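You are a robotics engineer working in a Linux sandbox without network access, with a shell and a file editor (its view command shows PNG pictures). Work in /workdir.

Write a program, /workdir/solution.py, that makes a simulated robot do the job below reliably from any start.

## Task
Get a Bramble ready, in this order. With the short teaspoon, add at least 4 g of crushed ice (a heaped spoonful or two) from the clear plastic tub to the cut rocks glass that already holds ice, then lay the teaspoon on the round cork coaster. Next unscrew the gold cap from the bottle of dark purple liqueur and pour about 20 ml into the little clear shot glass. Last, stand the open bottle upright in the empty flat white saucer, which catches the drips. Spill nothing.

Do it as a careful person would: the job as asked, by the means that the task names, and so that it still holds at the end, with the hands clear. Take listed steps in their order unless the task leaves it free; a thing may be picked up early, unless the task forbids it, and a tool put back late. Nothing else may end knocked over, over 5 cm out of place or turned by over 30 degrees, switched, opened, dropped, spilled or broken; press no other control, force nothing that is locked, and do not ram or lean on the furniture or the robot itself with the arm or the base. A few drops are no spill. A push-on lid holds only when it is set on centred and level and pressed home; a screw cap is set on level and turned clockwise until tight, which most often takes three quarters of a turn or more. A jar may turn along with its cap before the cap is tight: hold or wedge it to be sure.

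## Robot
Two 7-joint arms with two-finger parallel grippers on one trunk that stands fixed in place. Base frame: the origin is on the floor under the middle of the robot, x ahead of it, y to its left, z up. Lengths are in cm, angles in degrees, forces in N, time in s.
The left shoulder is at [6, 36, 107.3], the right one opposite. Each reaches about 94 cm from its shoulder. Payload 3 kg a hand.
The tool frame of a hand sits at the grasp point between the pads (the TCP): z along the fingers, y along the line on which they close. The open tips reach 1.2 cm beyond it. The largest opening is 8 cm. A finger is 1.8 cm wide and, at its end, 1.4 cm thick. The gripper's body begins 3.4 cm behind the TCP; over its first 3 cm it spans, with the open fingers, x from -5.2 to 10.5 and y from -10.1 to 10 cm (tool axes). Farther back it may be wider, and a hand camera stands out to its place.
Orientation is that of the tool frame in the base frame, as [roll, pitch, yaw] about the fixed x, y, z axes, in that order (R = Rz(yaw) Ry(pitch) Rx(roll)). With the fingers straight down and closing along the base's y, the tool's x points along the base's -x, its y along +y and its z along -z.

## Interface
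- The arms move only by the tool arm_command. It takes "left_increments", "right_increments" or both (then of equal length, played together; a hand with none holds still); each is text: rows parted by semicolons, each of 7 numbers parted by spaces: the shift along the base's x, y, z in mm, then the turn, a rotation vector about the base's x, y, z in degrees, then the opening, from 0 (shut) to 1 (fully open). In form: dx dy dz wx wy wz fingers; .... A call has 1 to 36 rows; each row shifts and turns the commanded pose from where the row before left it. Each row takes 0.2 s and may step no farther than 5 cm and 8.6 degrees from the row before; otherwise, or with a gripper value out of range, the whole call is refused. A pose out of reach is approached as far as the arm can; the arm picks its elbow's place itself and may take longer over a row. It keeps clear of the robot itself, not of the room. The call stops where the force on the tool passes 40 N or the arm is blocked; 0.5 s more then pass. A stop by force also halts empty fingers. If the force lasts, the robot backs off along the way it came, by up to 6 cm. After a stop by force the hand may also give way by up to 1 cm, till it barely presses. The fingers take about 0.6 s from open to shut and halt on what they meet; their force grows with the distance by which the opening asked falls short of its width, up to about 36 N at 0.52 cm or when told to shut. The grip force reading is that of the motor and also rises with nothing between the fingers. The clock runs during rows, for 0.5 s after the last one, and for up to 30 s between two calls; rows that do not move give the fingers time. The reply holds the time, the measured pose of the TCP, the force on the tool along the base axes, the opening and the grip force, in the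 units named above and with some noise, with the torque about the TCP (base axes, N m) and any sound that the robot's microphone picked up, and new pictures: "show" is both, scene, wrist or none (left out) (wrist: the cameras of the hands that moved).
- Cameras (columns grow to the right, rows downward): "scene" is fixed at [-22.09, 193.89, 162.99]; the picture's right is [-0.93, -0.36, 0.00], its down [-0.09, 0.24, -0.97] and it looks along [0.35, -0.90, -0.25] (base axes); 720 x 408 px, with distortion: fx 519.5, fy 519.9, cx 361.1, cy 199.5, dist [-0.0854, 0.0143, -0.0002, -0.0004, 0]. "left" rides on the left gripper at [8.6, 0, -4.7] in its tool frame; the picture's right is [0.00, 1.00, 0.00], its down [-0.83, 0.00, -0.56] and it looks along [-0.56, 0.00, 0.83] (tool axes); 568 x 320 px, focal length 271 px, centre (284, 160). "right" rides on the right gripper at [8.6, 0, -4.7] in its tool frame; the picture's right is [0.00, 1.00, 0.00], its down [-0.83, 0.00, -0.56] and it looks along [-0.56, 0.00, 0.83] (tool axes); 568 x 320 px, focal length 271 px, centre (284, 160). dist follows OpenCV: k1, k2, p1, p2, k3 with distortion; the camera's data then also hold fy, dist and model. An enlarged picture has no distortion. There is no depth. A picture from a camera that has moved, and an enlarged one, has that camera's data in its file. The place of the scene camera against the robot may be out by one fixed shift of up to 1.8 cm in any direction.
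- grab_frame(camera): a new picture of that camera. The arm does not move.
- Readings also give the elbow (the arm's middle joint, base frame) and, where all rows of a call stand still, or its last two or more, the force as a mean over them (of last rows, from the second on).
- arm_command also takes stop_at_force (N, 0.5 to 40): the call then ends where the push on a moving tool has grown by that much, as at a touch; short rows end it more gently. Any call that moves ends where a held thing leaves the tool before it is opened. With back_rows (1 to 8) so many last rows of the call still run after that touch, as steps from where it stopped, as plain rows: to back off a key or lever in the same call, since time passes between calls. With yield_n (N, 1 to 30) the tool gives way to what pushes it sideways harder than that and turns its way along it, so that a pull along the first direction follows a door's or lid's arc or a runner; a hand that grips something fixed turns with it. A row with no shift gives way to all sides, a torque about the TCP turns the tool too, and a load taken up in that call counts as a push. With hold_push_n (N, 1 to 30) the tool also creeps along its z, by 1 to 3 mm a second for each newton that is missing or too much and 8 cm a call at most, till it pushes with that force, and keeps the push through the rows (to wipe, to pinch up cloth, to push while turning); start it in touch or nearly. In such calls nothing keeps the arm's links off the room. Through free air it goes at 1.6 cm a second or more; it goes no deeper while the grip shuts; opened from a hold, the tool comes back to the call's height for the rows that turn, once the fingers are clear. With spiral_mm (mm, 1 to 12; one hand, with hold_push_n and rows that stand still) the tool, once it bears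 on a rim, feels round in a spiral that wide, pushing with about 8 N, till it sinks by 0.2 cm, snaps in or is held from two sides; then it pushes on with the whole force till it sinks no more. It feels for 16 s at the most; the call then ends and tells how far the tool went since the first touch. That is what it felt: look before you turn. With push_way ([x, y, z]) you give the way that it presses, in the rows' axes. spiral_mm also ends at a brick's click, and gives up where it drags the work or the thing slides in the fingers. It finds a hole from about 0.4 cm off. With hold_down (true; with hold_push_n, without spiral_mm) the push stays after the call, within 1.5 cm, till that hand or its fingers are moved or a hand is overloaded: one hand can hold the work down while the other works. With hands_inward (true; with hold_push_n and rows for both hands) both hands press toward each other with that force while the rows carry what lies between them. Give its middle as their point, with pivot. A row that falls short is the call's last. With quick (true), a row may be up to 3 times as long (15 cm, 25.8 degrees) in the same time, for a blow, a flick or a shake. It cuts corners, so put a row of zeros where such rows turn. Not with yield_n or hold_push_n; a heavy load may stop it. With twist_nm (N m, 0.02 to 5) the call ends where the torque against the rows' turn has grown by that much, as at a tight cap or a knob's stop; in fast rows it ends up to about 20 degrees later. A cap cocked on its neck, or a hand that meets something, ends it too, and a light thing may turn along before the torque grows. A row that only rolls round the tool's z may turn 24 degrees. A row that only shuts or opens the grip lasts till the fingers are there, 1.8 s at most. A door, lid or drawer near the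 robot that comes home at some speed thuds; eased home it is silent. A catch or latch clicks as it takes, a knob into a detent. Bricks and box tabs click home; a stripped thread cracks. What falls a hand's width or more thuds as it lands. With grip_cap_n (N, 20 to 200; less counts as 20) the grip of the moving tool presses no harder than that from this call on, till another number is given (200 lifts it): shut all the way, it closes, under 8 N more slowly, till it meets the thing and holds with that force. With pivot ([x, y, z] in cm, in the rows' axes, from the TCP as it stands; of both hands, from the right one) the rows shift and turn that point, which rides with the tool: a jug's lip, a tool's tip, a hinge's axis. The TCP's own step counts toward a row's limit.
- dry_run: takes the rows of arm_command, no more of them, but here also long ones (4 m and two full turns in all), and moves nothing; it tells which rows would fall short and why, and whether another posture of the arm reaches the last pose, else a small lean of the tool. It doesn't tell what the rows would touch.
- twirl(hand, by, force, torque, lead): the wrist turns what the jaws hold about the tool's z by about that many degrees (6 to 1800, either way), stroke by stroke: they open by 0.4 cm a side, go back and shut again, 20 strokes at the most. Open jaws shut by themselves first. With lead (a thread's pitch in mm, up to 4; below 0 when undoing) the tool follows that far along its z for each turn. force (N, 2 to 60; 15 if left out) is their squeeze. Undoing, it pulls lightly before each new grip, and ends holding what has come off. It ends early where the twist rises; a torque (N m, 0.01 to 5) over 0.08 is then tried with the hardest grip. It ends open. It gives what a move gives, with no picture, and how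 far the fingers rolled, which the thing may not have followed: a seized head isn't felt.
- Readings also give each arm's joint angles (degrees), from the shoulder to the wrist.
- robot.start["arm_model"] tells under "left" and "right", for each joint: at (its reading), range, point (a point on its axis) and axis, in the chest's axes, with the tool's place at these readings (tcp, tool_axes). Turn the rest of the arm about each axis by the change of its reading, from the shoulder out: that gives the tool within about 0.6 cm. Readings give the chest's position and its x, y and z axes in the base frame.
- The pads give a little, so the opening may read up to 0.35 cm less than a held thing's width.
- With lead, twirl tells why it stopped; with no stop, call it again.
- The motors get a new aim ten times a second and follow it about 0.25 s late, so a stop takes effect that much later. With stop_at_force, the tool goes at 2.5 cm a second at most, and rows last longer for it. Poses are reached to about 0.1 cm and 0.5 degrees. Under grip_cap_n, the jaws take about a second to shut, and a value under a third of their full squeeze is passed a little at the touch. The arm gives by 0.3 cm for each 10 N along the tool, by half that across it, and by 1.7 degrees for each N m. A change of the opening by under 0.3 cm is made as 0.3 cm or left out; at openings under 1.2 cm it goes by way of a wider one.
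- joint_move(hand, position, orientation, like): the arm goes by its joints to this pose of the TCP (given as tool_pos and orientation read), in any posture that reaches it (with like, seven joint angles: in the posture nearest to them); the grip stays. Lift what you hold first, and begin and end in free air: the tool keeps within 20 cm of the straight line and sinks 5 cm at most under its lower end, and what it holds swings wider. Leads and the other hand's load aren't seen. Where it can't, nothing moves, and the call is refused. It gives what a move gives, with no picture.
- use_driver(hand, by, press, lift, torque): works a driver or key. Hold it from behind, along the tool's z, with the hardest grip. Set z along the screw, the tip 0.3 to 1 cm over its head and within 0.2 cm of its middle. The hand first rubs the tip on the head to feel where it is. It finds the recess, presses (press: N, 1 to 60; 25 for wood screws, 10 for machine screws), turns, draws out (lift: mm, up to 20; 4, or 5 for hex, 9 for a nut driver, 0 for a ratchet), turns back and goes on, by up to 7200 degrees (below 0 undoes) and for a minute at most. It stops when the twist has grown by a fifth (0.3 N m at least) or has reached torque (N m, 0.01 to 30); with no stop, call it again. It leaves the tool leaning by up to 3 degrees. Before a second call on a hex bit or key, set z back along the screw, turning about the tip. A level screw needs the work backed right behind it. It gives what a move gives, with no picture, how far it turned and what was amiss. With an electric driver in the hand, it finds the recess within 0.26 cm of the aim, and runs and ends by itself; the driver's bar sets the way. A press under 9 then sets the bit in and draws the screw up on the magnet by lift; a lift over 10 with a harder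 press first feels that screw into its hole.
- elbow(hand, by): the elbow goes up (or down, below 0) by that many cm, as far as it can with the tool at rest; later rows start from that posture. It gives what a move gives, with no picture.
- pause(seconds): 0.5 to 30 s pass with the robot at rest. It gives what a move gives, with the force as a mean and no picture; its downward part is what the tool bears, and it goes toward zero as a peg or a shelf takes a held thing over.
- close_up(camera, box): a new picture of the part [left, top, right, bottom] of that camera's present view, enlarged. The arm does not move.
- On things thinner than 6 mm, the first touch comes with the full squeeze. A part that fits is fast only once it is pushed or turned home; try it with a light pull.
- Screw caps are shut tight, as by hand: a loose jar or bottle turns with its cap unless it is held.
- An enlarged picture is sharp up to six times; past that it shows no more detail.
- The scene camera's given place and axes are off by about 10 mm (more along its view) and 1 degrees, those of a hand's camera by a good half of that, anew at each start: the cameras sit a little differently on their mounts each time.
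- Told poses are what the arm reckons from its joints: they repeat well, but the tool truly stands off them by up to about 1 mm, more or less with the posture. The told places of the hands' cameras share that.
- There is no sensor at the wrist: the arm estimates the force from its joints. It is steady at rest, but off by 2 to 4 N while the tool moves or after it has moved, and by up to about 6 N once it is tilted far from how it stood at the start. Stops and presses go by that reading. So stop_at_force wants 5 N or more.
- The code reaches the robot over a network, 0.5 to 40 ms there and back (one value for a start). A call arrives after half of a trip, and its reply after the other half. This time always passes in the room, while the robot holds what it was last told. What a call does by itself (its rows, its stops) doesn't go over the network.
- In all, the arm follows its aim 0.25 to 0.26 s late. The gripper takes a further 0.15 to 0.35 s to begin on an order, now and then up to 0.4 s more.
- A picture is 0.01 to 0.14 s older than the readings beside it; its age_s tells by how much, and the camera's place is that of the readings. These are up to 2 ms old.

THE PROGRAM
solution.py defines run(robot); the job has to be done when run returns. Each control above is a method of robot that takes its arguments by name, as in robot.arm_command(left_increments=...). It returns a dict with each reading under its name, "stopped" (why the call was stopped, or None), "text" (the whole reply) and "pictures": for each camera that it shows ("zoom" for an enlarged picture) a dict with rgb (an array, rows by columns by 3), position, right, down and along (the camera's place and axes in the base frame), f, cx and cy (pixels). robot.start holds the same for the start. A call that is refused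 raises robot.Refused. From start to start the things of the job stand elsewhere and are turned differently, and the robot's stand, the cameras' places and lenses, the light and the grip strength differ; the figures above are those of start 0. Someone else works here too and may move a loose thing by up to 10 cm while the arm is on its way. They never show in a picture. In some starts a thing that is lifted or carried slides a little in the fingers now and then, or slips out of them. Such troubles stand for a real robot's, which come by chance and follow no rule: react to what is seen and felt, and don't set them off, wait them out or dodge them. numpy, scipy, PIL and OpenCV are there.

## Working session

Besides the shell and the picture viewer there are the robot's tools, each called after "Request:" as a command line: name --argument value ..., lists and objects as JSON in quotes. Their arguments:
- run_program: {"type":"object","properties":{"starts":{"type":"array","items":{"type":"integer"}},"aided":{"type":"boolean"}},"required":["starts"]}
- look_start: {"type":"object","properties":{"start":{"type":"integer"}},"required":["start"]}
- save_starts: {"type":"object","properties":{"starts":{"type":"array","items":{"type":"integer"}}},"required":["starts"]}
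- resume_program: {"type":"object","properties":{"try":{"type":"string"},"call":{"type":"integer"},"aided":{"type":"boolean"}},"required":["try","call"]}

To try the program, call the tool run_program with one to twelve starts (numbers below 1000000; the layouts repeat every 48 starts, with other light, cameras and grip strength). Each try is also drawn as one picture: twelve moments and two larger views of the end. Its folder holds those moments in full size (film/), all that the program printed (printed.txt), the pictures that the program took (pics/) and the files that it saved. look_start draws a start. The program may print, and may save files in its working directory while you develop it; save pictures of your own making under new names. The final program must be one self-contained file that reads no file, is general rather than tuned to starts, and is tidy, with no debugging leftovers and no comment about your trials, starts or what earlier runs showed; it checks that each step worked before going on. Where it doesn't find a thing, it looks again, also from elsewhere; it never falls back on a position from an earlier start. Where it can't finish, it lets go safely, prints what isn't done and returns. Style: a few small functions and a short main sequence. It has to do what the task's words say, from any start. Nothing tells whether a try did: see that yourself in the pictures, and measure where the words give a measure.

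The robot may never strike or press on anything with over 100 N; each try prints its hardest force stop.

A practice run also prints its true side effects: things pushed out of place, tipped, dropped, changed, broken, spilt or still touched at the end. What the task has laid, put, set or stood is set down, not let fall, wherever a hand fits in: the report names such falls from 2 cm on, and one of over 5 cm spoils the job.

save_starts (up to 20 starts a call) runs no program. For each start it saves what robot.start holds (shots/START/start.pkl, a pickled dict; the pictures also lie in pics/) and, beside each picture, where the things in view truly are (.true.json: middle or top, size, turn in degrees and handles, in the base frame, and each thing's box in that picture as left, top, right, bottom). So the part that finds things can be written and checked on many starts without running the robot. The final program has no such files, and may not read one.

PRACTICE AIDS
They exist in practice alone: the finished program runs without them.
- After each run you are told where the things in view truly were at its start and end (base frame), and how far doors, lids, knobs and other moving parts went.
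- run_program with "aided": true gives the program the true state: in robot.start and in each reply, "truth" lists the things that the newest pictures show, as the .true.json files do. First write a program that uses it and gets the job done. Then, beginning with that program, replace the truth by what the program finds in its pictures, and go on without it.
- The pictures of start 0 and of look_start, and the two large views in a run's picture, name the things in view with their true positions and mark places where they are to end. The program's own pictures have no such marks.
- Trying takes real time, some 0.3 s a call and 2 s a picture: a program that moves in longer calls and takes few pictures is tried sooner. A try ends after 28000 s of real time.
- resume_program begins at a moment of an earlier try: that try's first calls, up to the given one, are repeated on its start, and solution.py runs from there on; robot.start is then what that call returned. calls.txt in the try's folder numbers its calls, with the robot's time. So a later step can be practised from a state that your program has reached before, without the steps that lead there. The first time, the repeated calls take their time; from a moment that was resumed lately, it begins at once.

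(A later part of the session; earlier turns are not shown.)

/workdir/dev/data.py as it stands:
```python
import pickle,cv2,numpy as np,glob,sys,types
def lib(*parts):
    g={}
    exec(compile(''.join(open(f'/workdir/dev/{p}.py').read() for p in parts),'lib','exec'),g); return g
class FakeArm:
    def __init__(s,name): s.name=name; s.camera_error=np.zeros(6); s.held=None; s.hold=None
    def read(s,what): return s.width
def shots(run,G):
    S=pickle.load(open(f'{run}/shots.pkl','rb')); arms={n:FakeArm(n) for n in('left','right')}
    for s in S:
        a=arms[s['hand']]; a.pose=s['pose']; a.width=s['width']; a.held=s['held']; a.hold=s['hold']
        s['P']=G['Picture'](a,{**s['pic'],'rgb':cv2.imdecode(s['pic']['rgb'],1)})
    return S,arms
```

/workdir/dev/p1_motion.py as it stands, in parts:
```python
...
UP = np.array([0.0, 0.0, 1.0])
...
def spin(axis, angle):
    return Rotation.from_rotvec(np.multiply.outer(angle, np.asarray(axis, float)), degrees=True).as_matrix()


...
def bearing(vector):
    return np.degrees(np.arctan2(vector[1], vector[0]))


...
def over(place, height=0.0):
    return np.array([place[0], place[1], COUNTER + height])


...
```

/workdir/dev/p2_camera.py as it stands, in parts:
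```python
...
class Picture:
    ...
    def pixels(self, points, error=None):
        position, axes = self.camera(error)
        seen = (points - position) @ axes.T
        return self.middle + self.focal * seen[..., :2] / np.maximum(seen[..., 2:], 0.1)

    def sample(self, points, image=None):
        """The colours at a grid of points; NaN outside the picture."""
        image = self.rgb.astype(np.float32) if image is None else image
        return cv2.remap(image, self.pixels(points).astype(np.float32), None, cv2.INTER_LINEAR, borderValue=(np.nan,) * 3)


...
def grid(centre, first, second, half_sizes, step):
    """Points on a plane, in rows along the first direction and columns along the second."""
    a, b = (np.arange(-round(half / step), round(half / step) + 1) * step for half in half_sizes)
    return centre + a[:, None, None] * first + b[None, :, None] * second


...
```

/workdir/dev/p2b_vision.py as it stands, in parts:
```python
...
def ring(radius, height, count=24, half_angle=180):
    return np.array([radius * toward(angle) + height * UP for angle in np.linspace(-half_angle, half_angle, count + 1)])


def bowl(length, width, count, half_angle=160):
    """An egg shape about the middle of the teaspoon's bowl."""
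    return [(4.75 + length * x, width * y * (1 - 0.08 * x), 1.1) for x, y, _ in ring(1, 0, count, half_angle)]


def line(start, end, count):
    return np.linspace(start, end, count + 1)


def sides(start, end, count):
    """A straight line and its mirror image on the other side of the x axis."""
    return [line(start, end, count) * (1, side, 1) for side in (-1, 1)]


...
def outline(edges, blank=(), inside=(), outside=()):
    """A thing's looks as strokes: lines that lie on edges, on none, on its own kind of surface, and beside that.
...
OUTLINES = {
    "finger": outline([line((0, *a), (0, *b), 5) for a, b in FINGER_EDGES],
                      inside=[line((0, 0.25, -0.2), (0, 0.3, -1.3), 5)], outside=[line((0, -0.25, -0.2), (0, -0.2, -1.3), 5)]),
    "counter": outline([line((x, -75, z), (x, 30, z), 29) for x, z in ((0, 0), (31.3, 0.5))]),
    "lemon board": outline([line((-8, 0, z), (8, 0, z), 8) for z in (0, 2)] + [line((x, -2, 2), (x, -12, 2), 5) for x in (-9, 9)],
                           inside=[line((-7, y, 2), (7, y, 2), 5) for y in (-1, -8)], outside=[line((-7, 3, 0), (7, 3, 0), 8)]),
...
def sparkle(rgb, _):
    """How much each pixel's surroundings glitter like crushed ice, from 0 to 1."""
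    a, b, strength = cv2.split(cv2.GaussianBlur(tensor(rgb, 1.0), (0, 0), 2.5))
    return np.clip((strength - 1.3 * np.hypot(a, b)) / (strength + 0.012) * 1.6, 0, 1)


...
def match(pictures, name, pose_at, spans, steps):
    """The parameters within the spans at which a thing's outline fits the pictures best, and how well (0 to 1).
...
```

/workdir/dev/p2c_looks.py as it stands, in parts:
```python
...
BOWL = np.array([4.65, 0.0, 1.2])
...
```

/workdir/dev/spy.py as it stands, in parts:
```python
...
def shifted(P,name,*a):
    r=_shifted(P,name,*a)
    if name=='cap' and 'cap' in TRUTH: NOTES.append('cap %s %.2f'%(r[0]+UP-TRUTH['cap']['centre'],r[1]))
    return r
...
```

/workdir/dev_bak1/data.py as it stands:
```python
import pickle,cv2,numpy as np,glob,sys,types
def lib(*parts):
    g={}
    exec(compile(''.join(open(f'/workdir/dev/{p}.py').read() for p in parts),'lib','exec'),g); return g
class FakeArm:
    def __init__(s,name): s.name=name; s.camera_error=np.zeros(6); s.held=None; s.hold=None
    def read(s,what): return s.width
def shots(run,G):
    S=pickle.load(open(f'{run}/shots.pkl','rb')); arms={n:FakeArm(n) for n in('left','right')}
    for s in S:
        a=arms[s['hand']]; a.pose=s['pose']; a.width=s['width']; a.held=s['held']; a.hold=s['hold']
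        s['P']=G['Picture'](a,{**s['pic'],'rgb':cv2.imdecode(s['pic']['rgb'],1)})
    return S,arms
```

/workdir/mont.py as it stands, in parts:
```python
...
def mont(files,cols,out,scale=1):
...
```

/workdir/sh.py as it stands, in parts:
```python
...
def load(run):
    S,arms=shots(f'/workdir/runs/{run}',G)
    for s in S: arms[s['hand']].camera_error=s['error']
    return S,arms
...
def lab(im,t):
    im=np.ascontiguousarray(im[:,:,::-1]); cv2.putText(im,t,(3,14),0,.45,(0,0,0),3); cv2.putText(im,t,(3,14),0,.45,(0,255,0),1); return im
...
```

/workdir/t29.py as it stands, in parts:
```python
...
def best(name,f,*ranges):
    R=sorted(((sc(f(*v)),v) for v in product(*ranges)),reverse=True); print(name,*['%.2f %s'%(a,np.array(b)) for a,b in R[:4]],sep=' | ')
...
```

View /workdir/v/a.png

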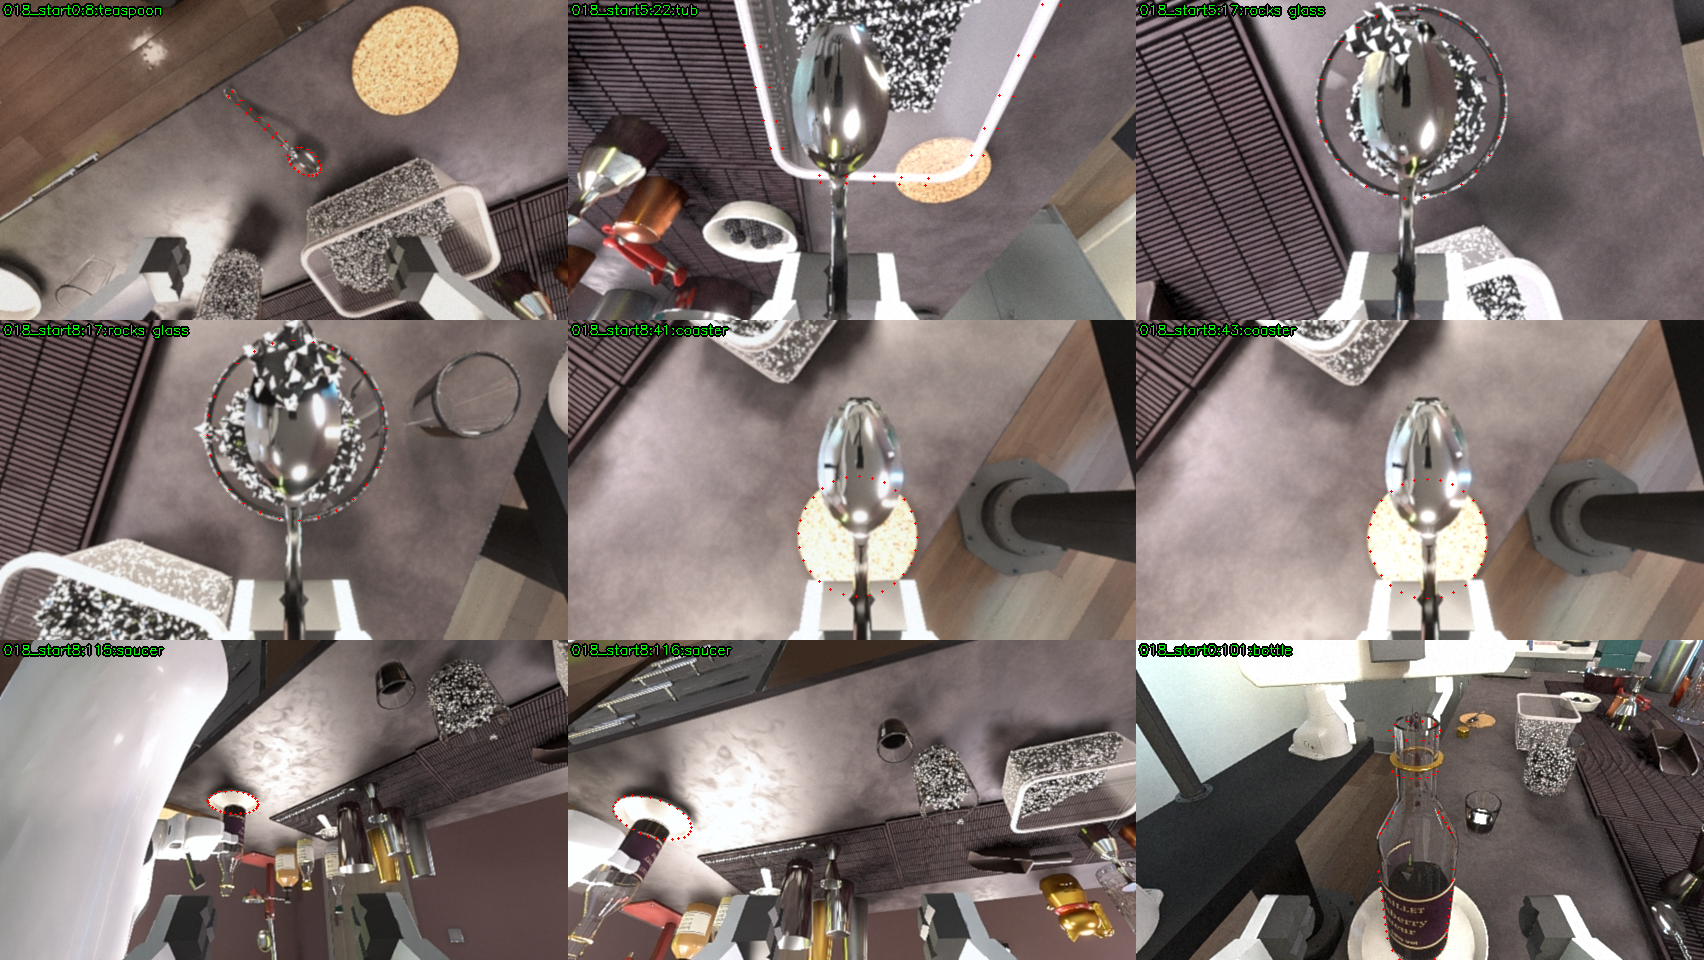

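```bash
cd /workdir && cat > t40.py <<'EOF'
from sh import *
# true hold of the spoon: TCP in the spoon's frame, lean of the tool against the spoon
def true_pose(s):
    t=s['truth']['teaspoon']; p,R=s['pose']; A0=R@s['hold'][1]; best=None
    for sg in(1,-1):
        A=spin(UP,t['yaw'])@spin((0,1,0),sg*t['tilt']); pos=np.array(t['centre'])-.7*A[:,2]
        e=np.linalg.norm(s['P'].pixels(pos+A@BOWL)-s['P'].pixels(p+R@(s['hold'][0]+s['hold'][1]@BOWL)))+abs((A.T@(p-pos))[2]-1.6)*20
        if best is None or e<best[0]: best=(e,pos,A)
    return best[1:]
def desc(p,R,pos,A):
    z=A.T@R[:,2]; return np.r_[A.T@(p-pos),np.degrees(np.arctan2(z[0],-z[2]))]
if __name__=='__main__':
  print(load('018_start0')[0][15]['truth']['teaspoon'])
  for run in sys.argv[1:]:
    S,_=load(run); print(run)
    for i,s in enumerate(S):
        if s['tag'] in('check_spoon',) and 'teaspoon' in s['seen']:
            p,R=s['pose']; print(' ',i,'believed',desc(p,R,p+R@s['hold'][0],R@s['hold'][1]).round(1),'true',desc(p,R,*true_pose(s)).round(1),s['width'],s['time'])
EOF
python3 t40.py 018_start0 018_start2 018_start5 018_start8
```

```text
{'name': 'teaspoon', 'centre': [56.5, 19.3, 103.7], 'size': [14.0, 2.9, 1.4], 'yaw': 18.0, 'tilt': 1, 'foot_top_z': [102.9, 104.5], 'handles': [[54.6, 18.7, 103.7]], 't': 81.5, 'held': True}
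018_start0
  15 believed [-2.4 -0.1  1.7 35.8] true [-2.5 -0.   1.6 37.2] 0.62 81.5
  21 believed [-2.4 -0.1  1.7 35.8] true [-2.5 -0.1  1.6 37.9] 0.62 113.3
  27 believed [-2.9 -0.1  1.7 42.7] true [-2.5 -0.   1.7 35.3] 0.62 140.5
  33 believed [-2.9 -0.1  1.7 42.7] true [-2.5  0.   1.7 35.6] 0.62 167.8
  39 believed [-3.  -0.1  1.7 42.5] true [-2.5 -0.1  1.7 36.2] 0.62 196.9
  45 believed [-3.  -0.1  1.7 42.5] true [-2.5  0.1  1.7 36.4] 0.62 223.5
  51 believed [-3.  -0.1  1.7 42.5] true [-2.4 -0.   1.7 35.7] 0.62 251.5
018_start2
  14 believed [-2.2 -0.1  1.7 36.2] true [-2.4  0.   1.7 36.6] 0.62 79.9
  20 believed [-2.4 -0.1  1.7 36.6] true [-2.1 -0.1  1.7 40.9] 0.59 107.0
  26 believed [-2.7 -0.1  1.7 45.3] true [-1.7 -0.   1.9 48.3] 0.55 134.0
  32 believed [-2.  -0.1  1.7 50.9] true [-0.8 -0.   2.2 44.7] 0.51 160.8
  38 believed [-2.  -0.1  1.7 50.9] true [-0.8  0.   2.2 44.7] 0.51 188.2
  39 believed [-1.5 -0.1  1.7 61.3] true [-1.1  0.   2.  56.7] 0.51 192.2
  40 believed [-1.4 -0.1  1.7 62.6] true [-1.1  0.   2.  56.7] 0.51 194.2
  41 believed [-1.7 -0.1  1.7 66.4] true [-1.1  0.   2.  56.7] 0.51 196.2
  42 believed [-1.7 -0.1  1.7 66.2] true [-1.1  0.   2.  56.7] 0.51 198.3
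018_start5
  14 believed [-1.5 -0.1  1.6 24.9] true [-1.3  0.   1.5 24.9] 0.59 75.3
  20 believed [-1.3 -0.1  1.6 25.1] true [-1.3 -0.   1.6 25. ] 0.59 104.8
  29 believed [-1.8 -0.1  1.6 29.3] true [ 0.   0.   1.7 34.3] 0.5 154.3
  35 believed [-0.  -0.1  1.6 45.3] true [-0.4 -0.   1.6 57.2] 0.5 185.0
  41 believed [ 0.  -0.1  1.6 42.9] true [-0.3  0.   1.7 52. ] 0.5 215.4
  47 believed [-0.1 -0.1  1.6 44.9] true [ 0.4  0.   1.7 34.8] 0.48 243.3
  53 believed [ 0.4 -0.1  1.6 35.1] true [ 0.6  0.   1.8 41. ] 0.45 271.0
  54 believed [ 0.6 -0.1  1.6 51.8] true [ 0.9 -0.   1.6 29. ] 0.45 274.6
  55 believed [ 0.5 -0.1  1.6 52. ] true [ 0.9 -0.   1.6 29. ] 0.45 276.4
  56 believed [ 0.5 -0.1  1.6 52.5] true [ 0.8 -0.   1.6 29. ] 0.45 278.2
018_start8
  14 believed [-1.5 -0.   1.6 25.1] true [-1.6  0.   1.6 24.1] 0.59 83.6
  22 believed [-1.8 -0.   1.6 30.9] true [-1.5 -0.   1.6 25.8] 0.59 123.7
  28 believed [-1.6 -0.   1.6 27.8] true [-1.3  0.   1.7 29.6] 0.59 151.5
  34 believed [-1.4 -0.   1.6 30.9] true [-0.7  0.   1.8 32.9] 0.53 178.4
  40 believed [-0.1 -0.   1.6 28. ] true [-0.3  0.   1.9 33.8] 0.53 205.8
```

```bash
cd /workdir && cat > t41.py <<'EOF'
from t40 import *
for run in sys.argv[1:]:
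    S,_=load(run); print(run)
    for i,s in enumerate(S):
        if s['held']=='teaspoon' and 'teaspoon' in s['seen'] and s['tag']!='level':
            p,R=s['pose']; pos,A=p+R@s['hold'][0],R@s['hold'][1]; tub=tp(s,'tub'); T=spin(UP,tub[2]); b=T.T@(pos+A@BOWL-over(tub))
            print(' ',i,s['tag'][:9],s['who'][-3][:6],'bowl',b.round(1),'head %.0f pitch %.0f'%(bearing(T.T@A[:,0]),-np.degrees(np.arcsin(A[2,0]))),'true',desc(p,R,*true_pose(s)).round(1),s['width'],s['time'])
EOF
python3 t41.py 018_start2 018_start8 018_start5 | head -75
```

```text
018_start2
  14 check_spo persis bowl [-12.4  17.   14. ] head -180 pitch 1 true [-2.4  0.   1.7 36.6] 0.62 79.9
  15 approach add_ic bowl [ 0.1 -0.7 18. ] head -160 pitch 10 true [-2.4 -0.   1.7 36.8] 0.62 85.4
  16 approach add_ic bowl [ 0.3 -0.8 13. ] head -160 pitch 40 true [-2.4  0.   1.7 36.5] 0.62 87.4
  17 approach add_ic bowl [-20.    5.9  13.6] head 170 pitch -0 true [-2.4 -0.   1.7 39.7] 0.59 98.6
  18 spoonfuls tip_in bowl [-20.    5.9  13.6] head 170 pitch -0 true [-2.4 -0.   1.7 39.7] 0.59 98.6
  19 spoonfuls tip_in bowl [-20.1   5.9  13.5] head 170 pitch -0 true [-2.1 -0.1  1.7 40.9] 0.59 107.0
  20 check_spo persis bowl [-20.1   5.9  13.5] head 170 pitch -0 true [-2.1 -0.1  1.7 40.9] 0.59 107.0
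  21 approach add_ic bowl [-0.6  2.5 17.9] head 179 pitch 10 true [-2.  -0.   1.7 43.2] 0.59 112.6
  22 approach add_ic bowl [-0.5  2.  13.1] head -179 pitch 40 true [-2.  -0.   1.7 42.5] 0.59 114.4
  23 approach add_ic bowl [-20.    6.   13.4] head 180 pitch 0 true [-1.7  0.   1.9 47.2] 0.55 125.2
  24 spoonfuls tip_in bowl [-20.    6.   13.4] head 180 pitch 0 true [-1.7  0.   1.9 47.2] 0.55 125.2
  25 spoonfuls tip_in bowl [-20.    5.7  13.6] head -180 pitch 0 true [-1.7 -0.   1.9 48.3] 0.55 134.0
  26 check_spo persis bowl [-20.    5.7  13.6] head -180 pitch 0 true [-1.7 -0.   1.9 48.3] 0.55 134.0
  27 approach add_ic bowl [-0.9 -0.7 18. ] head -160 pitch 10 true [-1.5 -0.   1.9 50.1] 0.55 139.6
  28 approach add_ic bowl [-0.7 -0.9 13.1] head -160 pitch 40 true [-1.5 -0.   1.9 50.4] 0.55 141.8
  29 approach add_ic bowl [-19.9   5.8  13.4] head 170 pitch 0 true [-1.2 -0.   2.1 47.6] 0.51 152.4
  30 spoonfuls tip_in bowl [-19.9   5.8  13.4] head 170 pitch 0 true [-1.2 -0.   2.1 47.6] 0.51 152.4
  31 spoonfuls tip_in bowl [-20.3   5.8  13.6] head 170 pitch 0 true [-0.8 -0.   2.2 44.7] 0.51 160.8
  32 check_spo persis bowl [-20.3   5.8  13.6] head 170 pitch 0 true [-0.8 -0.   2.2 44.7] 0.51 160.8
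  33 approach add_ic bowl [-0.7  2.  18. ] head -180 pitch 10 true [-1.1  0.   2.  56.6] 0.51 166.1
  34 approach add_ic bowl [-0.4  2.1 13. ] head 180 pitch 40 true [-1.1 -0.   2.  56.9] 0.51 168.6
  35 approach add_ic bowl [-20.2   5.9  13.5] head 180 pitch -0 true [-0.9  0.   2.2 44.9] 0.51 179.4
  36 spoonfuls tip_in bowl [-20.2   5.9  13.5] head 180 pitch -0 true [-0.9  0.   2.2 44.9] 0.51 179.4
  37 spoonfuls tip_in bowl [-20.    5.9  13.6] head -180 pitch 0 true [-0.8  0.   2.2 44.7] 0.51 188.2
  38 check_spo persis bowl [-20.    5.9  13.6] head -180 pitch 0 true [-0.8  0.   2.2 44.7] 0.51 188.2
  39 check_spo persis bowl [-19.1   6.9  31.3] head 180 pitch 11 true [-1.1  0.   2.  56.7] 0.51 192.2
  40 check_spo persis bowl [-19.    6.9  31.2] head 180 pitch 12 true [-1.1  0.   2.  56.7] 0.51 194.2
  41 check_spo persis bowl [-19.2   6.9  30.7] head -180 pitch 16 true [-1.1  0.   2.  56.7] 0.51 196.2
  42 check_spo persis bowl [-19.2   6.9  30.8] head 180 pitch 15 true [-1.1  0.   2.  56.7] 0.51 198.3
018_start8
  14 check_spo persis bowl [-11.3  20.7  14.2] head 148 pitch 0 true [-1.6  0.   1.6 24.1] 0.59 83.6
  15 approach add_ic bowl [ 0.2 -0.8 18. ] head -160 pitch 10 true [-1.5  0.   1.6 26.7] 0.59 89.7
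  16 approach add_ic bowl [ 0.4 -0.9 13. ] head -159 pitch 40 true [-1.6 -0.   1.5 27. ] 0.59 91.5
  17 approach add_ic bowl [-18.9   5.2  13.5] head -160 pitch 0 true [-1.6  0.   1.6 25.8] 0.59 103.3
  19 approach add_ic bowl [-19.    5.2  13.5] head -159 pitch -0 true [-1.5  0.1  1.6 26. ] 0.59 115.2
  20 spoonfuls tip_in bowl [-19.    5.2  13.5] head -159 pitch -0 true [-1.5 -0.   1.6 26. ] 0.59 115.2
  21 spoonfuls tip_in bowl [-18.9   5.2  13.5] head -159 pitch 0 true [-1.5 -0.   1.6 25.8] 0.59 123.7
  22 check_spo persis bowl [-18.9   5.2  13.5] head -159 pitch 0 true [-1.5 -0.   1.6 25.8] 0.59 123.7
  23 approach add_ic bowl [-0.6  1.9 18. ] head -180 pitch 10 true [-1.5  0.   1.6 27.4] 0.59 129.6
  24 approach add_ic bowl [-0.5  1.9 12.9] head 180 pitch 40 true [-1.5  0.   1.6 27. ] 0.59 131.6
  25 approach add_ic bowl [-19.    5.3  13.4] head -179 pitch 0 true [-1.6 -0.   1.5 29.7] 0.59 143.0
  26 spoonfuls tip_in bowl [-19.    5.3  13.4] head -179 pitch 0 true [-1.6  0.1  1.5 29.7] 0.59 143.0
  27 spoonfuls tip_in bowl [-18.8   5.6  13.7] head -179 pitch 0 true [-1.3  0.   1.6 29.6] 0.59 151.5
  28 check_spo persis bowl [-18.8   5.6  13.7] head -179 pitch 0 true [-1.3  0.   1.7 29.6] 0.59 151.5
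  29 approach add_ic bowl [-0.7 -0.9 18. ] head -159 pitch 10 true [-1.3 -0.   1.7 28.9] 0.59 157.1
  30 approach add_ic bowl [-0.7 -0.8 13.1] head -160 pitch 40 true [-1.3  0.   1.7 28.9] 0.59 159.1
  31 approach add_ic bowl [-18.8   5.6  13.4] head -159 pitch 0 true [-0.8  0.   1.8 32.6] 0.53 170.1
  32 spoonfuls tip_in bowl [-18.8   5.6  13.4] head -159 pitch 0 true [-0.7  0.1  1.8 32.6] 0.53 170.1
  33 spoonfuls tip_in bowl [-19.    5.4  13.6] head -159 pitch -0 true [-0.7  0.   1.8 32.9] 0.53 178.4
  34 check_spo persis bowl [-19.    5.4  13.6] head -159 pitch -0 true [-0.7  0.   1.8 32.9] 0.53 178.4
  35 approach add_ic bowl [-0.9  0.7 18. ] head 161 pitch 10 true [-0.5 -0.   1.9 32.8] 0.53 184.2
  36 approach add_ic bowl [-0.8  0.7 12.9] head 161 pitch 40 true [-0.5  0.   1.8 33.3] 0.53 186.0
  37 approach add_ic bowl [-19.1   5.5  13.4] head -170 pitch -0 true [-0.2 -0.   1.9 23.2] 0.53 197.5
  38 spoonfuls tip_in bowl [-19.1   5.5  13.4] head -170 pitch -0 true [-0.2 -0.   1.9 23.2] 0.53 197.5
  39 spoonfuls tip_in bowl [-18.8   5.6  13.6] head -170 pitch 0 true [-0.2 -0.   1.9 33.8] 0.53 205.8
  40 check_spo persis bowl [-18.8   5.6  13.6] head -170 pitch 0 true [-0.3  0.   1.9 33.8] 0.53 205.8
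  41 approach persis bowl [11.4 15.  14.7] head -145 pitch -0 true [-0.5 -0.   1.8 45. ] 0.53 211.6
  43 approach persis bowl [11.3 14.7 14.7] head -145 pitch 0 true [-0.5  0.   1.8 44.8] 0.53 223.1
  44 approach persis bowl [11.3 14.7  5.7] head -145 pitch -0 true [-0.5 -0.   1.8 44.9] 0.53 224.8
018_start5
  14 check_spo persis bowl [ 4.3 22.3 14.2] head 59 pitch -0 true [-1.3  0.   1.5 24.9] 0.59 75.3
  15 approach add_ic bowl [ 0.3 -1.3 18. ] head 160 pitch 10 true [-1.4 -0.   1.5 25.1] 0.59 82.1
  16 approach add_ic bowl [ 0.1 -1.2 13. ] head 160 pitch 40 true [-1.3 -0.1  1.5 25.2] 0.59 83.9
  17 approach add_ic bowl [-18.    2.6  13.5] head 159 pitch -0 true [-1.3 -0.   1.5 25.3] 0.59 94.9
  18 spoonfuls tip_in bowl [-18.    2.6  13.5] head 159 pitch -0 true [-1.3 -0.   1.5 25.3] 0.59 94.9
  19 spoonfuls tip_in bowl [-18.1   2.7  13.6] head 160 pitch 0 true [-1.3 -0.   1.6 25. ] 0.59 104.8
  20 check_spo persis bowl [-18.1   2.7  13.6] head 160 pitch 0 true [-1.3 -0.   1.6 25. ] 0.59 104.8
  21 approach add_ic bowl [-0.8 -2.  18. ] head 179 pitch 10 true [-1.3 -0.   1.5 25.4] 0.59 110.5
  22 approach add_ic bowl [-0.6 -2.  13. ] head -178 pitch 40 true [-1.4 -0.1  1.6 25.6] 0.59 112.5
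  23 approach add_ic bowl [ 4.3 -3.2 18. ] head -90 pitch 10 true [-0.9 -0.   1.6 29.3] 0.56 124.8
  24 approach add_ic bowl [ 0.5  1.9 18. ] head 1 pitch 10 true [-0.8 -0.   1.6 29.2] 0.56 132.3
  25 approach add_ic bowl [ 0.3  1.9 13. ] head 1 pitch 40 true [-0.8 -0.   1.7 29. ] 0.56 134.1
  26 approach add_ic bowl [-18.1   2.7  13.4] head -29 pitch -0 true [-0.3 -0.   1.8 33.4] 0.53 146.1
  27 spoonfuls tip_in bowl [-18.1   2.7  13.4] head -29 pitch -0 true [-0.2  0.   1.7 33.4] 0.53 146.1Exception ignored on flushing sys.stdout:
BrokenPipeError: [Errno 32] Broken pipe
```

```bash
cd /workdir && cat > t42.py <<'EOF'
from sh import *
CAL=pickle.load(open('v/cal.pkl','rb'))
def true_pose(s):
    t=s['truth']['teaspoon']; p,R=s['pose']; out=[]
    for sg in(1,-1):
        A=spin(UP,t['yaw'])@spin((0,1,0),sg*t['tilt']); pos=np.array(t['centre'])-.7*A[:,2]; out.append((pos,A))
    # the bowl only ever droops
    A0=R@s['hold0'][1]
    return min(out,key=lambda o:abs(desc(p,R,*o)[3]-desc(p,R,p,A0)[3]-9*max(0,desc(p,R,*o)[0]-desc(p,R,p+R@s['hold0'][0],A0)[0])))
def desc(p,R,pos,A):
    z=A.T@R[:,2]; return np.r_[A.T@(p-pos),np.degrees(np.arctan2(z[0],-z[2]))]
def cases(runs=None):
    C=[]
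    for run in runs or sorted(r.split('/')[-2] for r in glob.glob('runs/01[689]*/shots.pkl')+glob.glob('runs/02*/shots.pkl')):
        S,arms=load(run); st=int(run.split('start')[1]); h0=None
        if run<'017':
            for h in arms: arms[h].camera_error=CAL[st,h]
        for i,s in enumerate(S):
            if s['held']!='teaspoon': h0=None; continue
            if h0 is None: h0=s['hold']
            s['hold0']=h0; s['name']=f'{run[1:3]}/{st}/{i}'; p,R=s['pose']; d=desc(p,R,p+R@h0[0],R@h0[1])
            if 'teaspoon' in s['seen'] and -3.6<d[0]<-1 and 20<d[3]<40 and s['width']>.3: C.append(s)
    return C
if __name__=='__main__':
    C=[s for s in cases() if s['tag'] in('check spoon','check_spoon')]; print(len(C)); ims=[]
    for s in C[::max(1,len(C)//24)][:24]:
        pos,A=true_pose(s); P=s['P']; k=2; im=cv2.resize(P.rgb,None,fx=k,fy=k,interpolation=cv2.INTER_CUBIC)
        for u,v in P.pixels(pos+OUTLINES['empty bowl'][:3,OUTLINES['empty bowl'][6]>0].T@A.T): cv2.circle(im,(int((u+.5)*k),int((v+.5)*k)),1,(255,0,0),-1)
        ims.append(lab(im[:460,568-130:568+130],s['name']+' %.1f %.0f'%tuple(desc(*s['pose'],pos,A)[[0,3]])))
    mont(ims,8,'v/a.png',.9)
EOF
python3 t42.py
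```

```text
48
```

View /workdir/v/a.png

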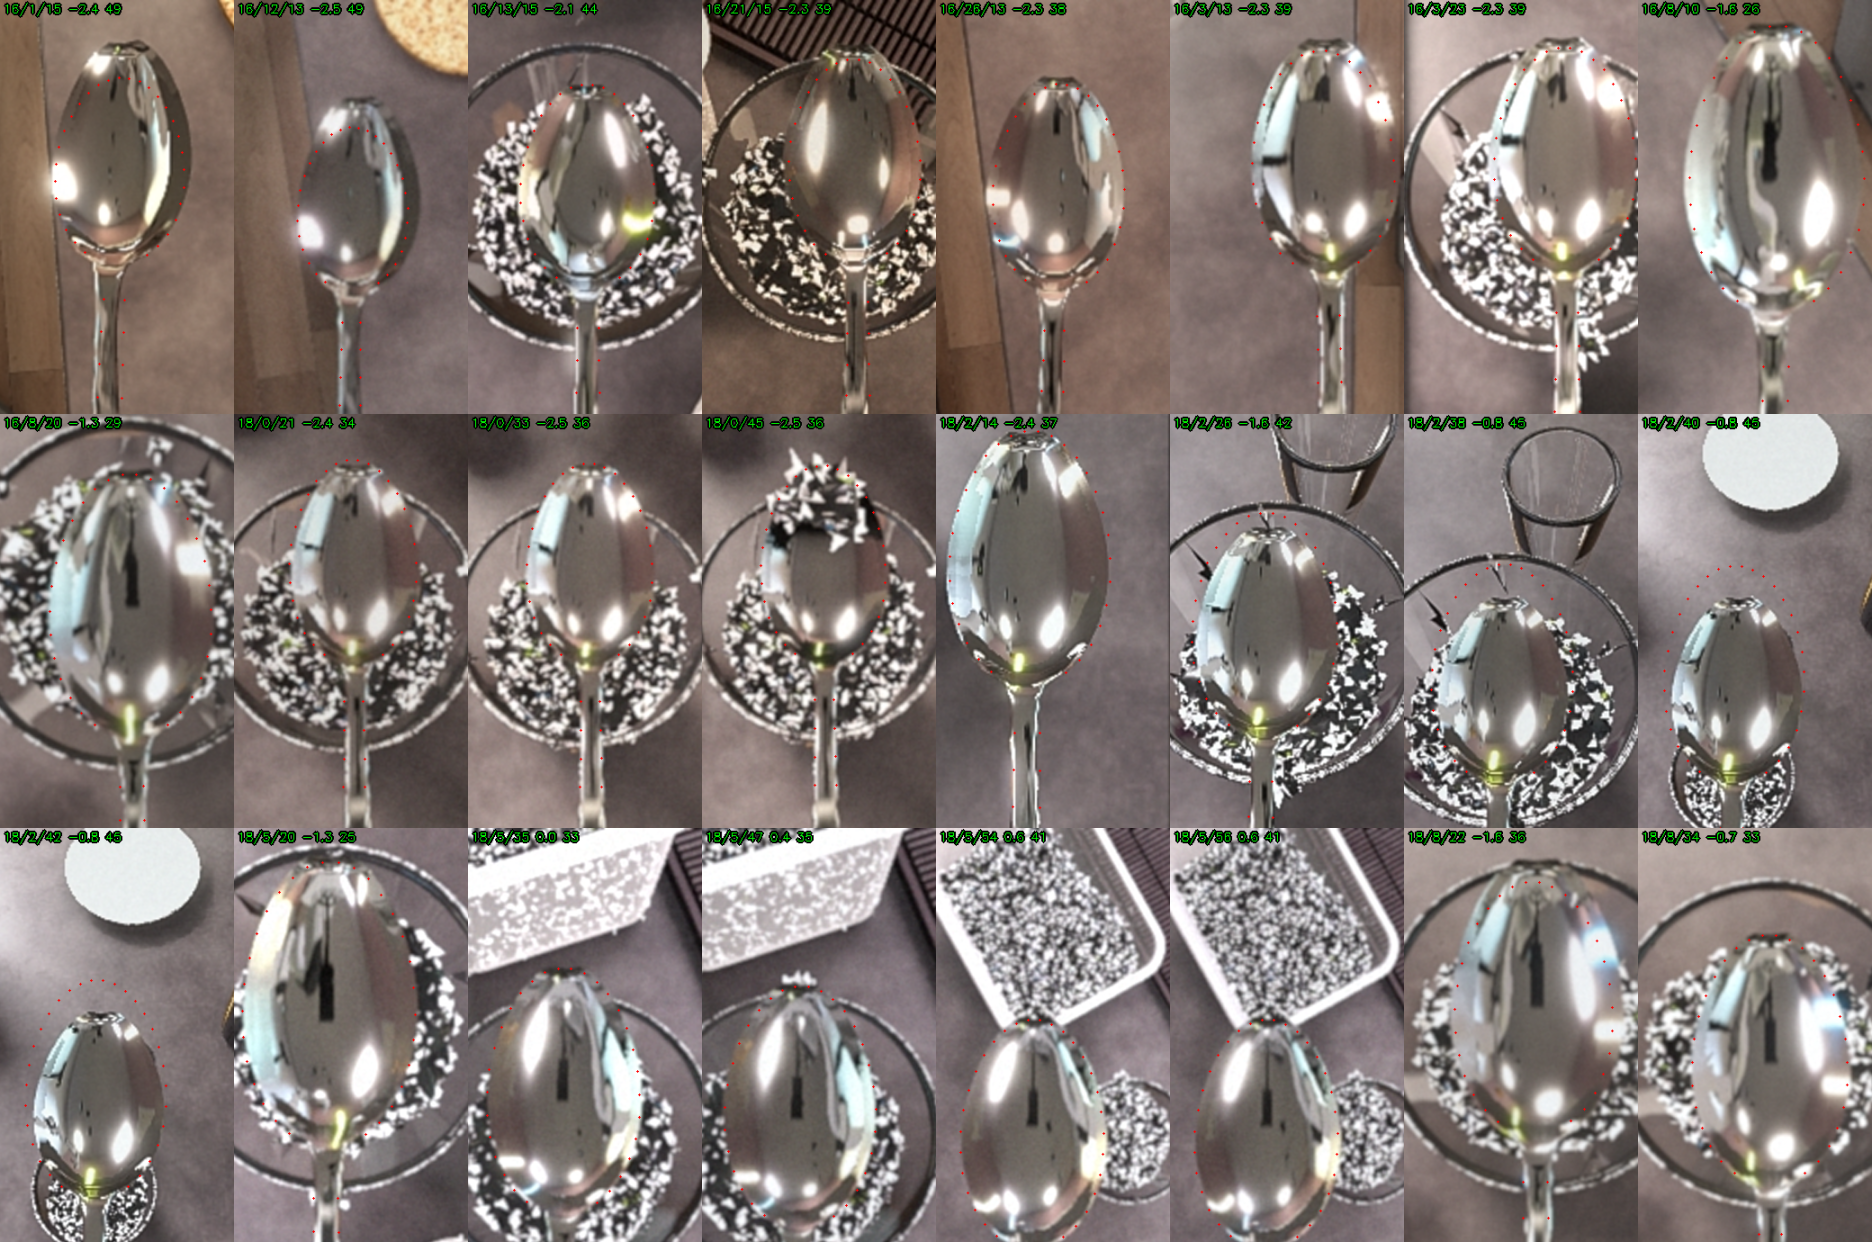

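```bash
cd /workdir && cat > t43.py <<'EOF'
from t42 import *
C=[s for s in cases() if s['tag'] in('check spoon','check_spoon') and s['hold'] is s['hold0'] and s['truth']['teaspoon']['tilt']<=2]
ims=[]
for s in C[:12]:
    pos,A=true_pose(s); P=s['P']; k=80
    im=np.nan_to_num(P.sample(grid(pos+A@(4,0,1.1),-A[:,0],A[:,1],(3.5,1.8),1/k))).astype(np.uint8).copy()
    for x,y,z in OUTLINES['empty bowl'][:3,OUTLINES['empty bowl'][6]>0].T: cv2.circle(im,(int((y+1.8)*k),int((7.5-x)*k)),2,(255,0,0),-1)
    for x in range(1,8): cv2.line(im,(0,int((7.5-x)*k)),(12,int((7.5-x)*k)),(0,255,0))
    ims.append(lab(im,s['name']+' %.1f %.0f'%tuple(desc(*s['pose'],pos,A)[[0,3]])))
mont(ims,6,'v/a.png')
EOF
python3 t43.py
```

```text
(no output)
```

View /workdir/v/a.png

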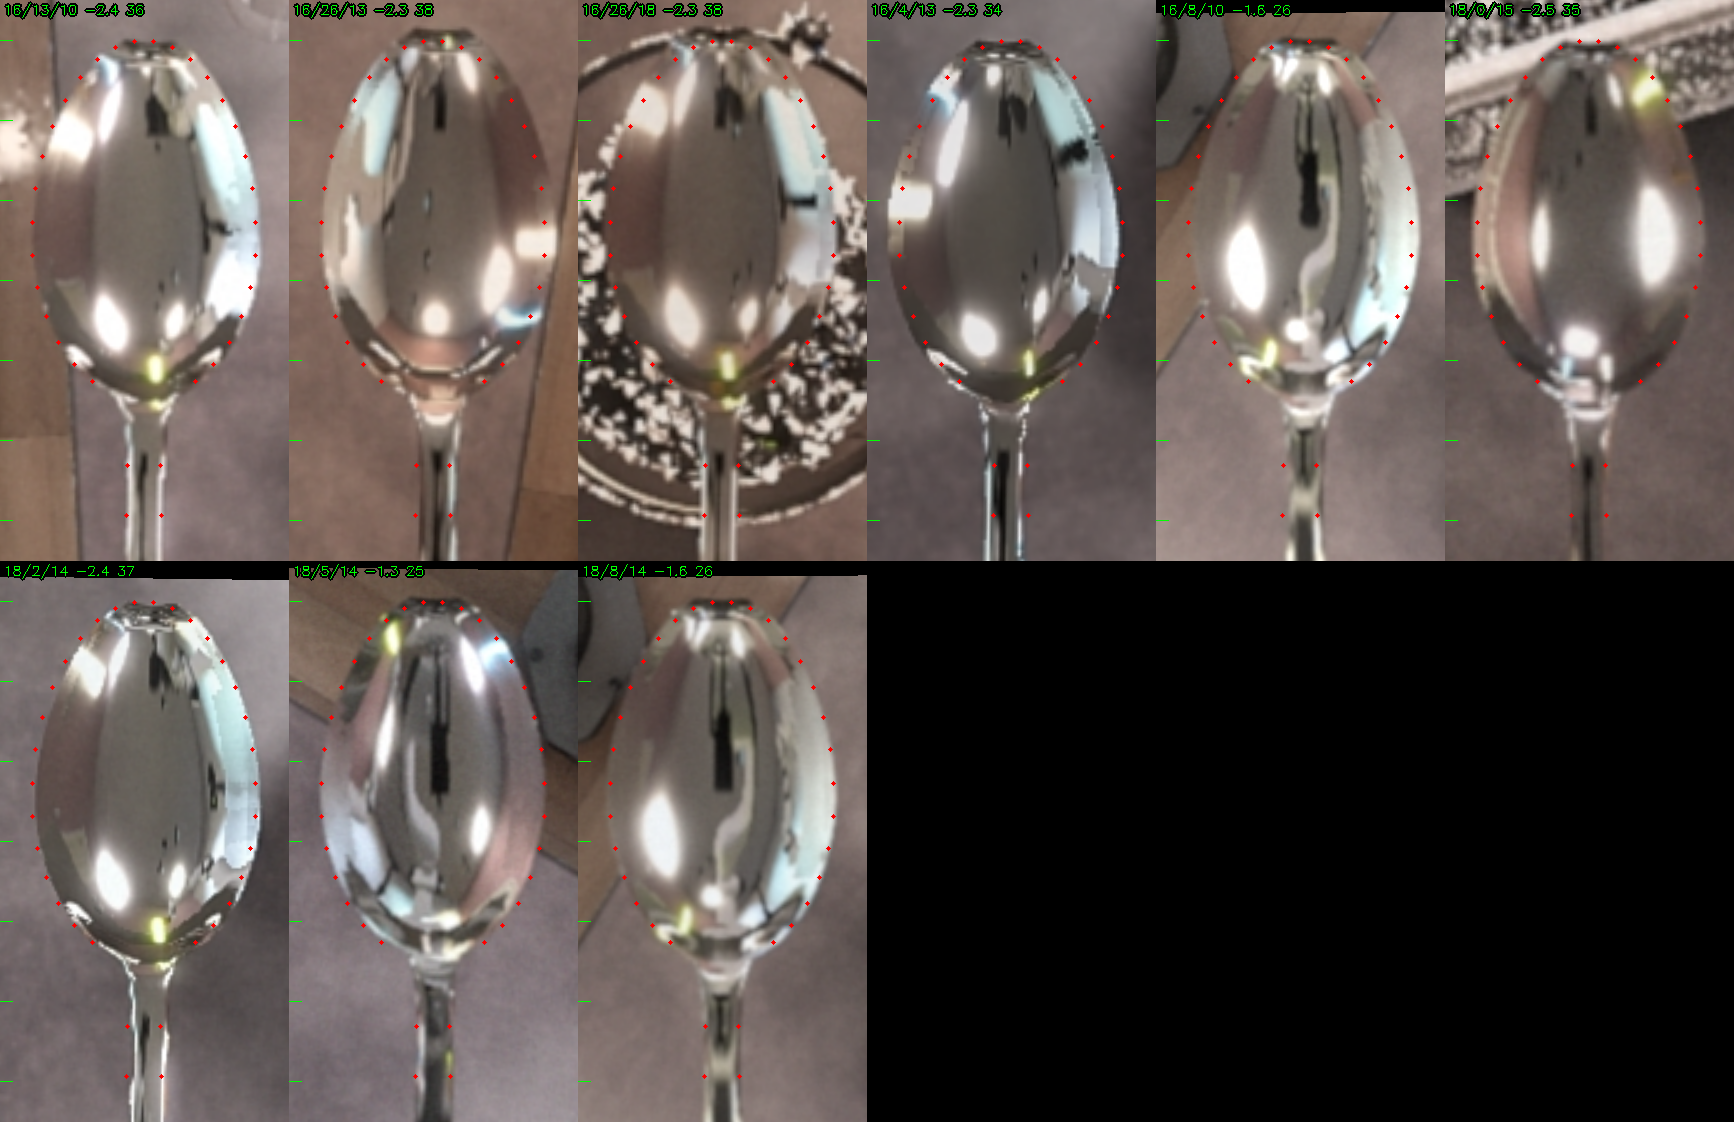

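```bash
cd /workdir && cat > t44.py <<'EOF'
from t42 import *
def true2(s):
    t=s['truth']['teaspoon']; p,R=s['pose']; out=[]
    for sg in(1,-1,0):
        A=spin(UP,t['yaw'])@spin((0,1,0),sg*t['tilt']); pos=np.array(t['centre'])-.7*A[:,2]
        q,sc=shifted([s['P']],'empty bowl',pos,A,(.1,.1,0),.1); out.append((sc-.04*(sg==0),pos,A))
    return max(out,key=lambda o:o[0])[1:]
G['OUTLINES']['empty bowl']=outline([[(4.75+2.25*x,1.42*y*(1-.13*x),1.1) for x,y,_ in ring(1,0,30,160)]],blank=[[(4.75+2.45*x,1.62*y*(1-.12*x),1.1) for x,y,_ in ring(1,0,30,150)]])
C=[s for s in cases() if s['tag'] in('check spoon','check_spoon') or s['tag']=='approach' and s['who'][-3]=='persist' or s['tag']=='glance coaster']
for s in C: s['T']=true2(s)
def egg(l,w,n,h=160,t=.13): return [(4.75+l*x,w*y*(1-t*x),1.1) for x,y,_ in ring(1,0,n,h)]
def fit(s,lat,slope,hold):
    p,R=s['pose']; 
    def pose_at(q):
        tool=R@spin((0,1,0),q[:,1]); A=tool@hold[1]
        return p+tool@hold[0]+q[:,:1]*(A@[1,0,slope])+q[:,2:]*A[...,1],A
    b,sc=match([s['P']],'empty bowl',pose_at,(2.4,24,lat),(.15,2,.1)); return [x[0] for x in pose_at(b[None])],sc
def ev(name,o,lat=0,slope=0,show=False):
    G['OUTLINES']['empty bowl']=o; E=[]
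    for s in C:
        (pos,A),sc=fit(s,lat,slope,s['hold0']); d=desc(*s['pose'],pos,A)-desc(*s['pose'],*s['T']); b=np.linalg.norm(pos+A@BOWL-s['T'][0]-s['T'][1]@BOWL); E.append((d[0],d[3],b,sc))
        if show and (abs(d[3])>4 or sc<.3): print('   ',s['name'],desc(*s['pose'],*s['T']).round(1),np.round(E[-1],2))
    E=np.array(E); print(name,len(E),'x %.2f+-%.2f lean %.1f+-%.1f (n>5: %d) bowl %.2f max %.2f score %.2f min %.2f'%(E[:,0].mean(),E[:,0].std(),E[:,1].mean(),E[:,1].std(),(abs(E[:,1])>5).sum(),E[:,2].mean(),E[:,2].max(),E[:,3].mean(),E[:,3].min()))
neck=sides((-0.5, 0.24, 1.1), (2, 0.2, 1.4), 4)
if __name__=='__main__':
  ev('old',outline([bowl(2.25, 1.4, 30), *neck], outside=[bowl(1.65, 0.92, 16)]))
  ev('egg',outline([egg(2.25, 1.42, 30), *neck], outside=[egg(1.65, 0.92, 16)]),0,.15)
  ev('egg blank',outline([egg(2.25, 1.42, 30)],blank=[egg(2.45,1.62,24,150)], outside=[egg(1.65, 0.92, 8)]),0,.15)
  ev('egg blank lat',outline([egg(2.25, 1.42, 30)],blank=[egg(2.45,1.62,24,150)], outside=[egg(1.65, 0.92, 8)]),.1,.15)
  ev('egg blank lat ins',outline([egg(2.25, 1.42, 30)],blank=[egg(2.45,1.62,24,150)],inside=[egg(2.45,1.62,12,150)], outside=[egg(2.05, 1.22, 12)]),.1,.15,True)
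EOF
python3 t44.py
```

```text
old 57 x -0.19+-0.32 lean 4.6+-5.3 (n>5: 22) bowl 0.57 max 3.33 score 0.43 min 0.22
egg 57 x -0.30+-0.29 lean 5.6+-5.2 (n>5: 31) bowl 0.68 max 2.77 score 0.43 min 0.25
egg blank 57 x -0.22+-0.31 lean 2.9+-6.3 (n>5: 23) bowl 0.60 max 2.58 score 0.40 min 0.24
egg blank lat 57 x -0.13+-0.27 lean 0.9+-5.7 (n>5: 11) bowl 0.42 max 2.86 score 0.50 min 0.29
    16/1/20 [-2.3 -0.   1.6 35.9] [0.42 3.96 0.76 0.27]
    16/12/13 [-2.4 -0.1  1.8 35.9] [-0.39  4.23  0.53  0.31]
    16/13/15 [-2.1  0.   1.9 43.6] [-0.13  5.29  0.52  0.48]
    16/21/20 [-2.3 -0.1  1.7 36. ] [-0.23 -9.55  1.23  0.48]
    16/26/18 [-2.2 -0.1  1.8 34.1] [-0.66  6.65  0.89  0.41]
    16/3/18 [-2.3 -0.   1.7 35.8] [-0.6   5.12  0.77  0.48]
    16/8/20 [-1.3  0.   1.8 29.4] [-0.13  6.25  0.51  0.43]
    18/0/21 [-2.4 -0.1  1.8 33.9] [-0.61  6.57  0.83  0.34]
    18/0/39 [-2.5 -0.1  1.7 36.2] [-0.55  4.04  0.65  0.33]
    18/2/20 [-2.1 -0.1  1.7 40.9] [-0.6   4.63  0.74  0.42]
    18/2/38 [-1.   0.   2.  56.7] [-0.55  4.83  0.6   0.4 ]
    18/5/35 [ 0.  -0.   1.7 33.2] [0.06 6.59 0.66 0.39]
    18/5/47 [ 0.4  0.   1.7 34.8] [0.03 6.32 0.63 0.36]
    18/5/53 [ 0.8  0.   1.7 29. ] [-0.46 15.01  1.28  0.46]
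    18/8/40 [-0.3  0.   1.9 33.8] [-0.21  6.86  0.46  0.59]
egg blank lat ins 57 x -0.14+-0.30 lean 1.9+-3.5 (n>5: 10) bowl 0.37 max 1.45 score 0.42 min 0.27
```

```bash
cd /workdir && cat > t45.py <<'EOF'
import t44; from t44 import *
ALL=list(t44.C)
def icy(s):
    P=s['P']; pos,A=s['T']; return np.nanmean(P.sample((pos+np.array(egg(2.6,1.8,30))@A.T)[None],sparkle(P.rgb,0)))
for s in ALL: s['icy']=icy(s)
print(np.sort([s['icy'] for s in ALL]).round(2))
for nm,sel in(('plain',lambda s:s['icy']<.3),('icy',lambda s:s['icy']>=.3)):
  t44.C[:]=[s for s in ALL if sel(s)]
  for k in(1,.98):
    e=lambda l,w,*a:egg(l*k,w*k,*a)
    ev(f'{nm} {k} lat',outline([e(2.25, 1.42, 30)],blank=[e(2.45,1.62,24,150)], outside=[e(1.65, 0.92, 8)]),.1,.15)
    ev(f'{nm} {k} lat ins',outline([e(2.25, 1.42, 30)],blank=[e(2.45,1.62,24,150)],inside=[e(2.45,1.62,12,150)], outside=[e(2.05, 1.22, 12)]),.1,.15,k<1)
    ev(f'{nm} {k} lat ins2',outline([e(2.25, 1.42, 30)],blank=[e(2.4,1.57,30,150)],inside=[e(2.35,1.52,20,150)], outside=[e(2.1, 1.27, 20)]),.1,.15)
EOF
python3 t45.py
```

```text
[0.02 0.02 0.03 0.03 0.04 0.04 0.04 0.05 0.05 0.05 0.06 0.06 0.06 0.07 0.12 0.13 0.16 0.16 0.16 0.18 0.19 0.19 0.2  0.23 0.23 0.27 0.3  0.3  0.32 0.32 0.32 0.35 0.37 0.37 0.38 0.39 0.39 0.4  0.41
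 0.42 0.43 0.43 0.46 0.47 0.47 0.49 0.5  0.5  0.51 0.52 0.55 0.56 0.56 0.57 0.59 0.62 0.63]
plain 1 lat 26 x -0.12+-0.13 lean 0.7+-1.8 (n>5: 0) bowl 0.19 max 0.55 score 0.56 min 0.42
plain 1 lat ins 26 x -0.14+-0.13 lean 0.9+-1.8 (n>5: 0) bowl 0.21 max 0.58 score 0.40 min 0.31
plain 1 lat ins2 26 x -0.11+-0.10 lean 0.4+-1.9 (n>5: 0) bowl 0.20 max 0.70 score 0.31 min 0.19
plain 0.98 lat 26 x -0.01+-0.10 lean -1.1+-1.5 (n>5: 0) bowl 0.24 max 0.40 score 0.56 min 0.43
plain 0.98 lat ins 26 x -0.08+-0.11 lean -0.6+-1.6 (n>5: 0) bowl 0.22 max 0.41 score 0.40 min 0.31
plain 0.98 lat ins2 26 x -0.03+-0.09 lean -1.2+-1.9 (n>5: 1) bowl 0.26 max 0.85 score 0.31 min 0.19
icy 1 lat 31 x -0.14+-0.35 lean 1.2+-7.5 (n>5: 11) bowl 0.61 max 2.86 score 0.45 min 0.29
icy 1 lat ins 31 x -0.13+-0.39 lean 2.8+-4.2 (n>5: 10) bowl 0.50 max 1.45 score 0.43 min 0.27
icy 1 lat ins2 31 x -0.15+-0.34 lean 1.8+-6.4 (n>5: 7) bowl 0.55 max 2.28 score 0.38 min 0.24
icy 0.98 lat 31 x -0.08+-0.32 lean -0.7+-7.5 (n>5: 9) bowl 0.56 max 2.71 score 0.46 min 0.27
    16/1/20 [-2.3 -0.   1.6 35.9] [-0.96 20.18  2.6   0.27]
    16/21/15 [-2.2  0.   1.8 33.3] [-0.33  5.81  0.66  0.45]
    16/21/20 [-2.3 -0.1  1.7 36. ] [ -0.08 -10.89   1.32   0.46]
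    16/8/20 [-1.3  0.   1.8 29.4] [ 0.03 -4.64  0.63  0.44]
    18/0/45 [-2.5  0.1  1.7 36.4] [ 1.49 -4.82  1.49  0.39]
    18/5/35 [ 0.  -0.   1.7 33.2] [0.11 4.81 0.53 0.4 ]
    18/5/41 [-0.1  0.   1.8 43. ] [ 0.1  -8.99  0.7   0.39]
    18/5/47 [ 0.4  0.   1.7 34.8] [0.08 4.32 0.5  0.37]
    18/5/53 [ 0.8  0.   1.7 29. ] [-0.4  12.57  1.11  0.47]
    18/5/56 [ 0.6 -0.   1.8 41. ] [ 0.01 -4.32  0.17  0.55]
    18/8/40 [-0.3  0.   1.9 33.8] [-0.15  4.86  0.29  0.56]
icy 0.98 lat ins 31 x -0.09+-0.38 lean 1.2+-5.6 (n>5: 5) bowl 0.49 max 2.60 score 0.43 min 0.27
icy 0.98 lat ins2 31 x -0.10+-0.33 lean 0.4+-6.2 (n>5: 7) bowl 0.49 max 2.18 score 0.38 min 0.24
```

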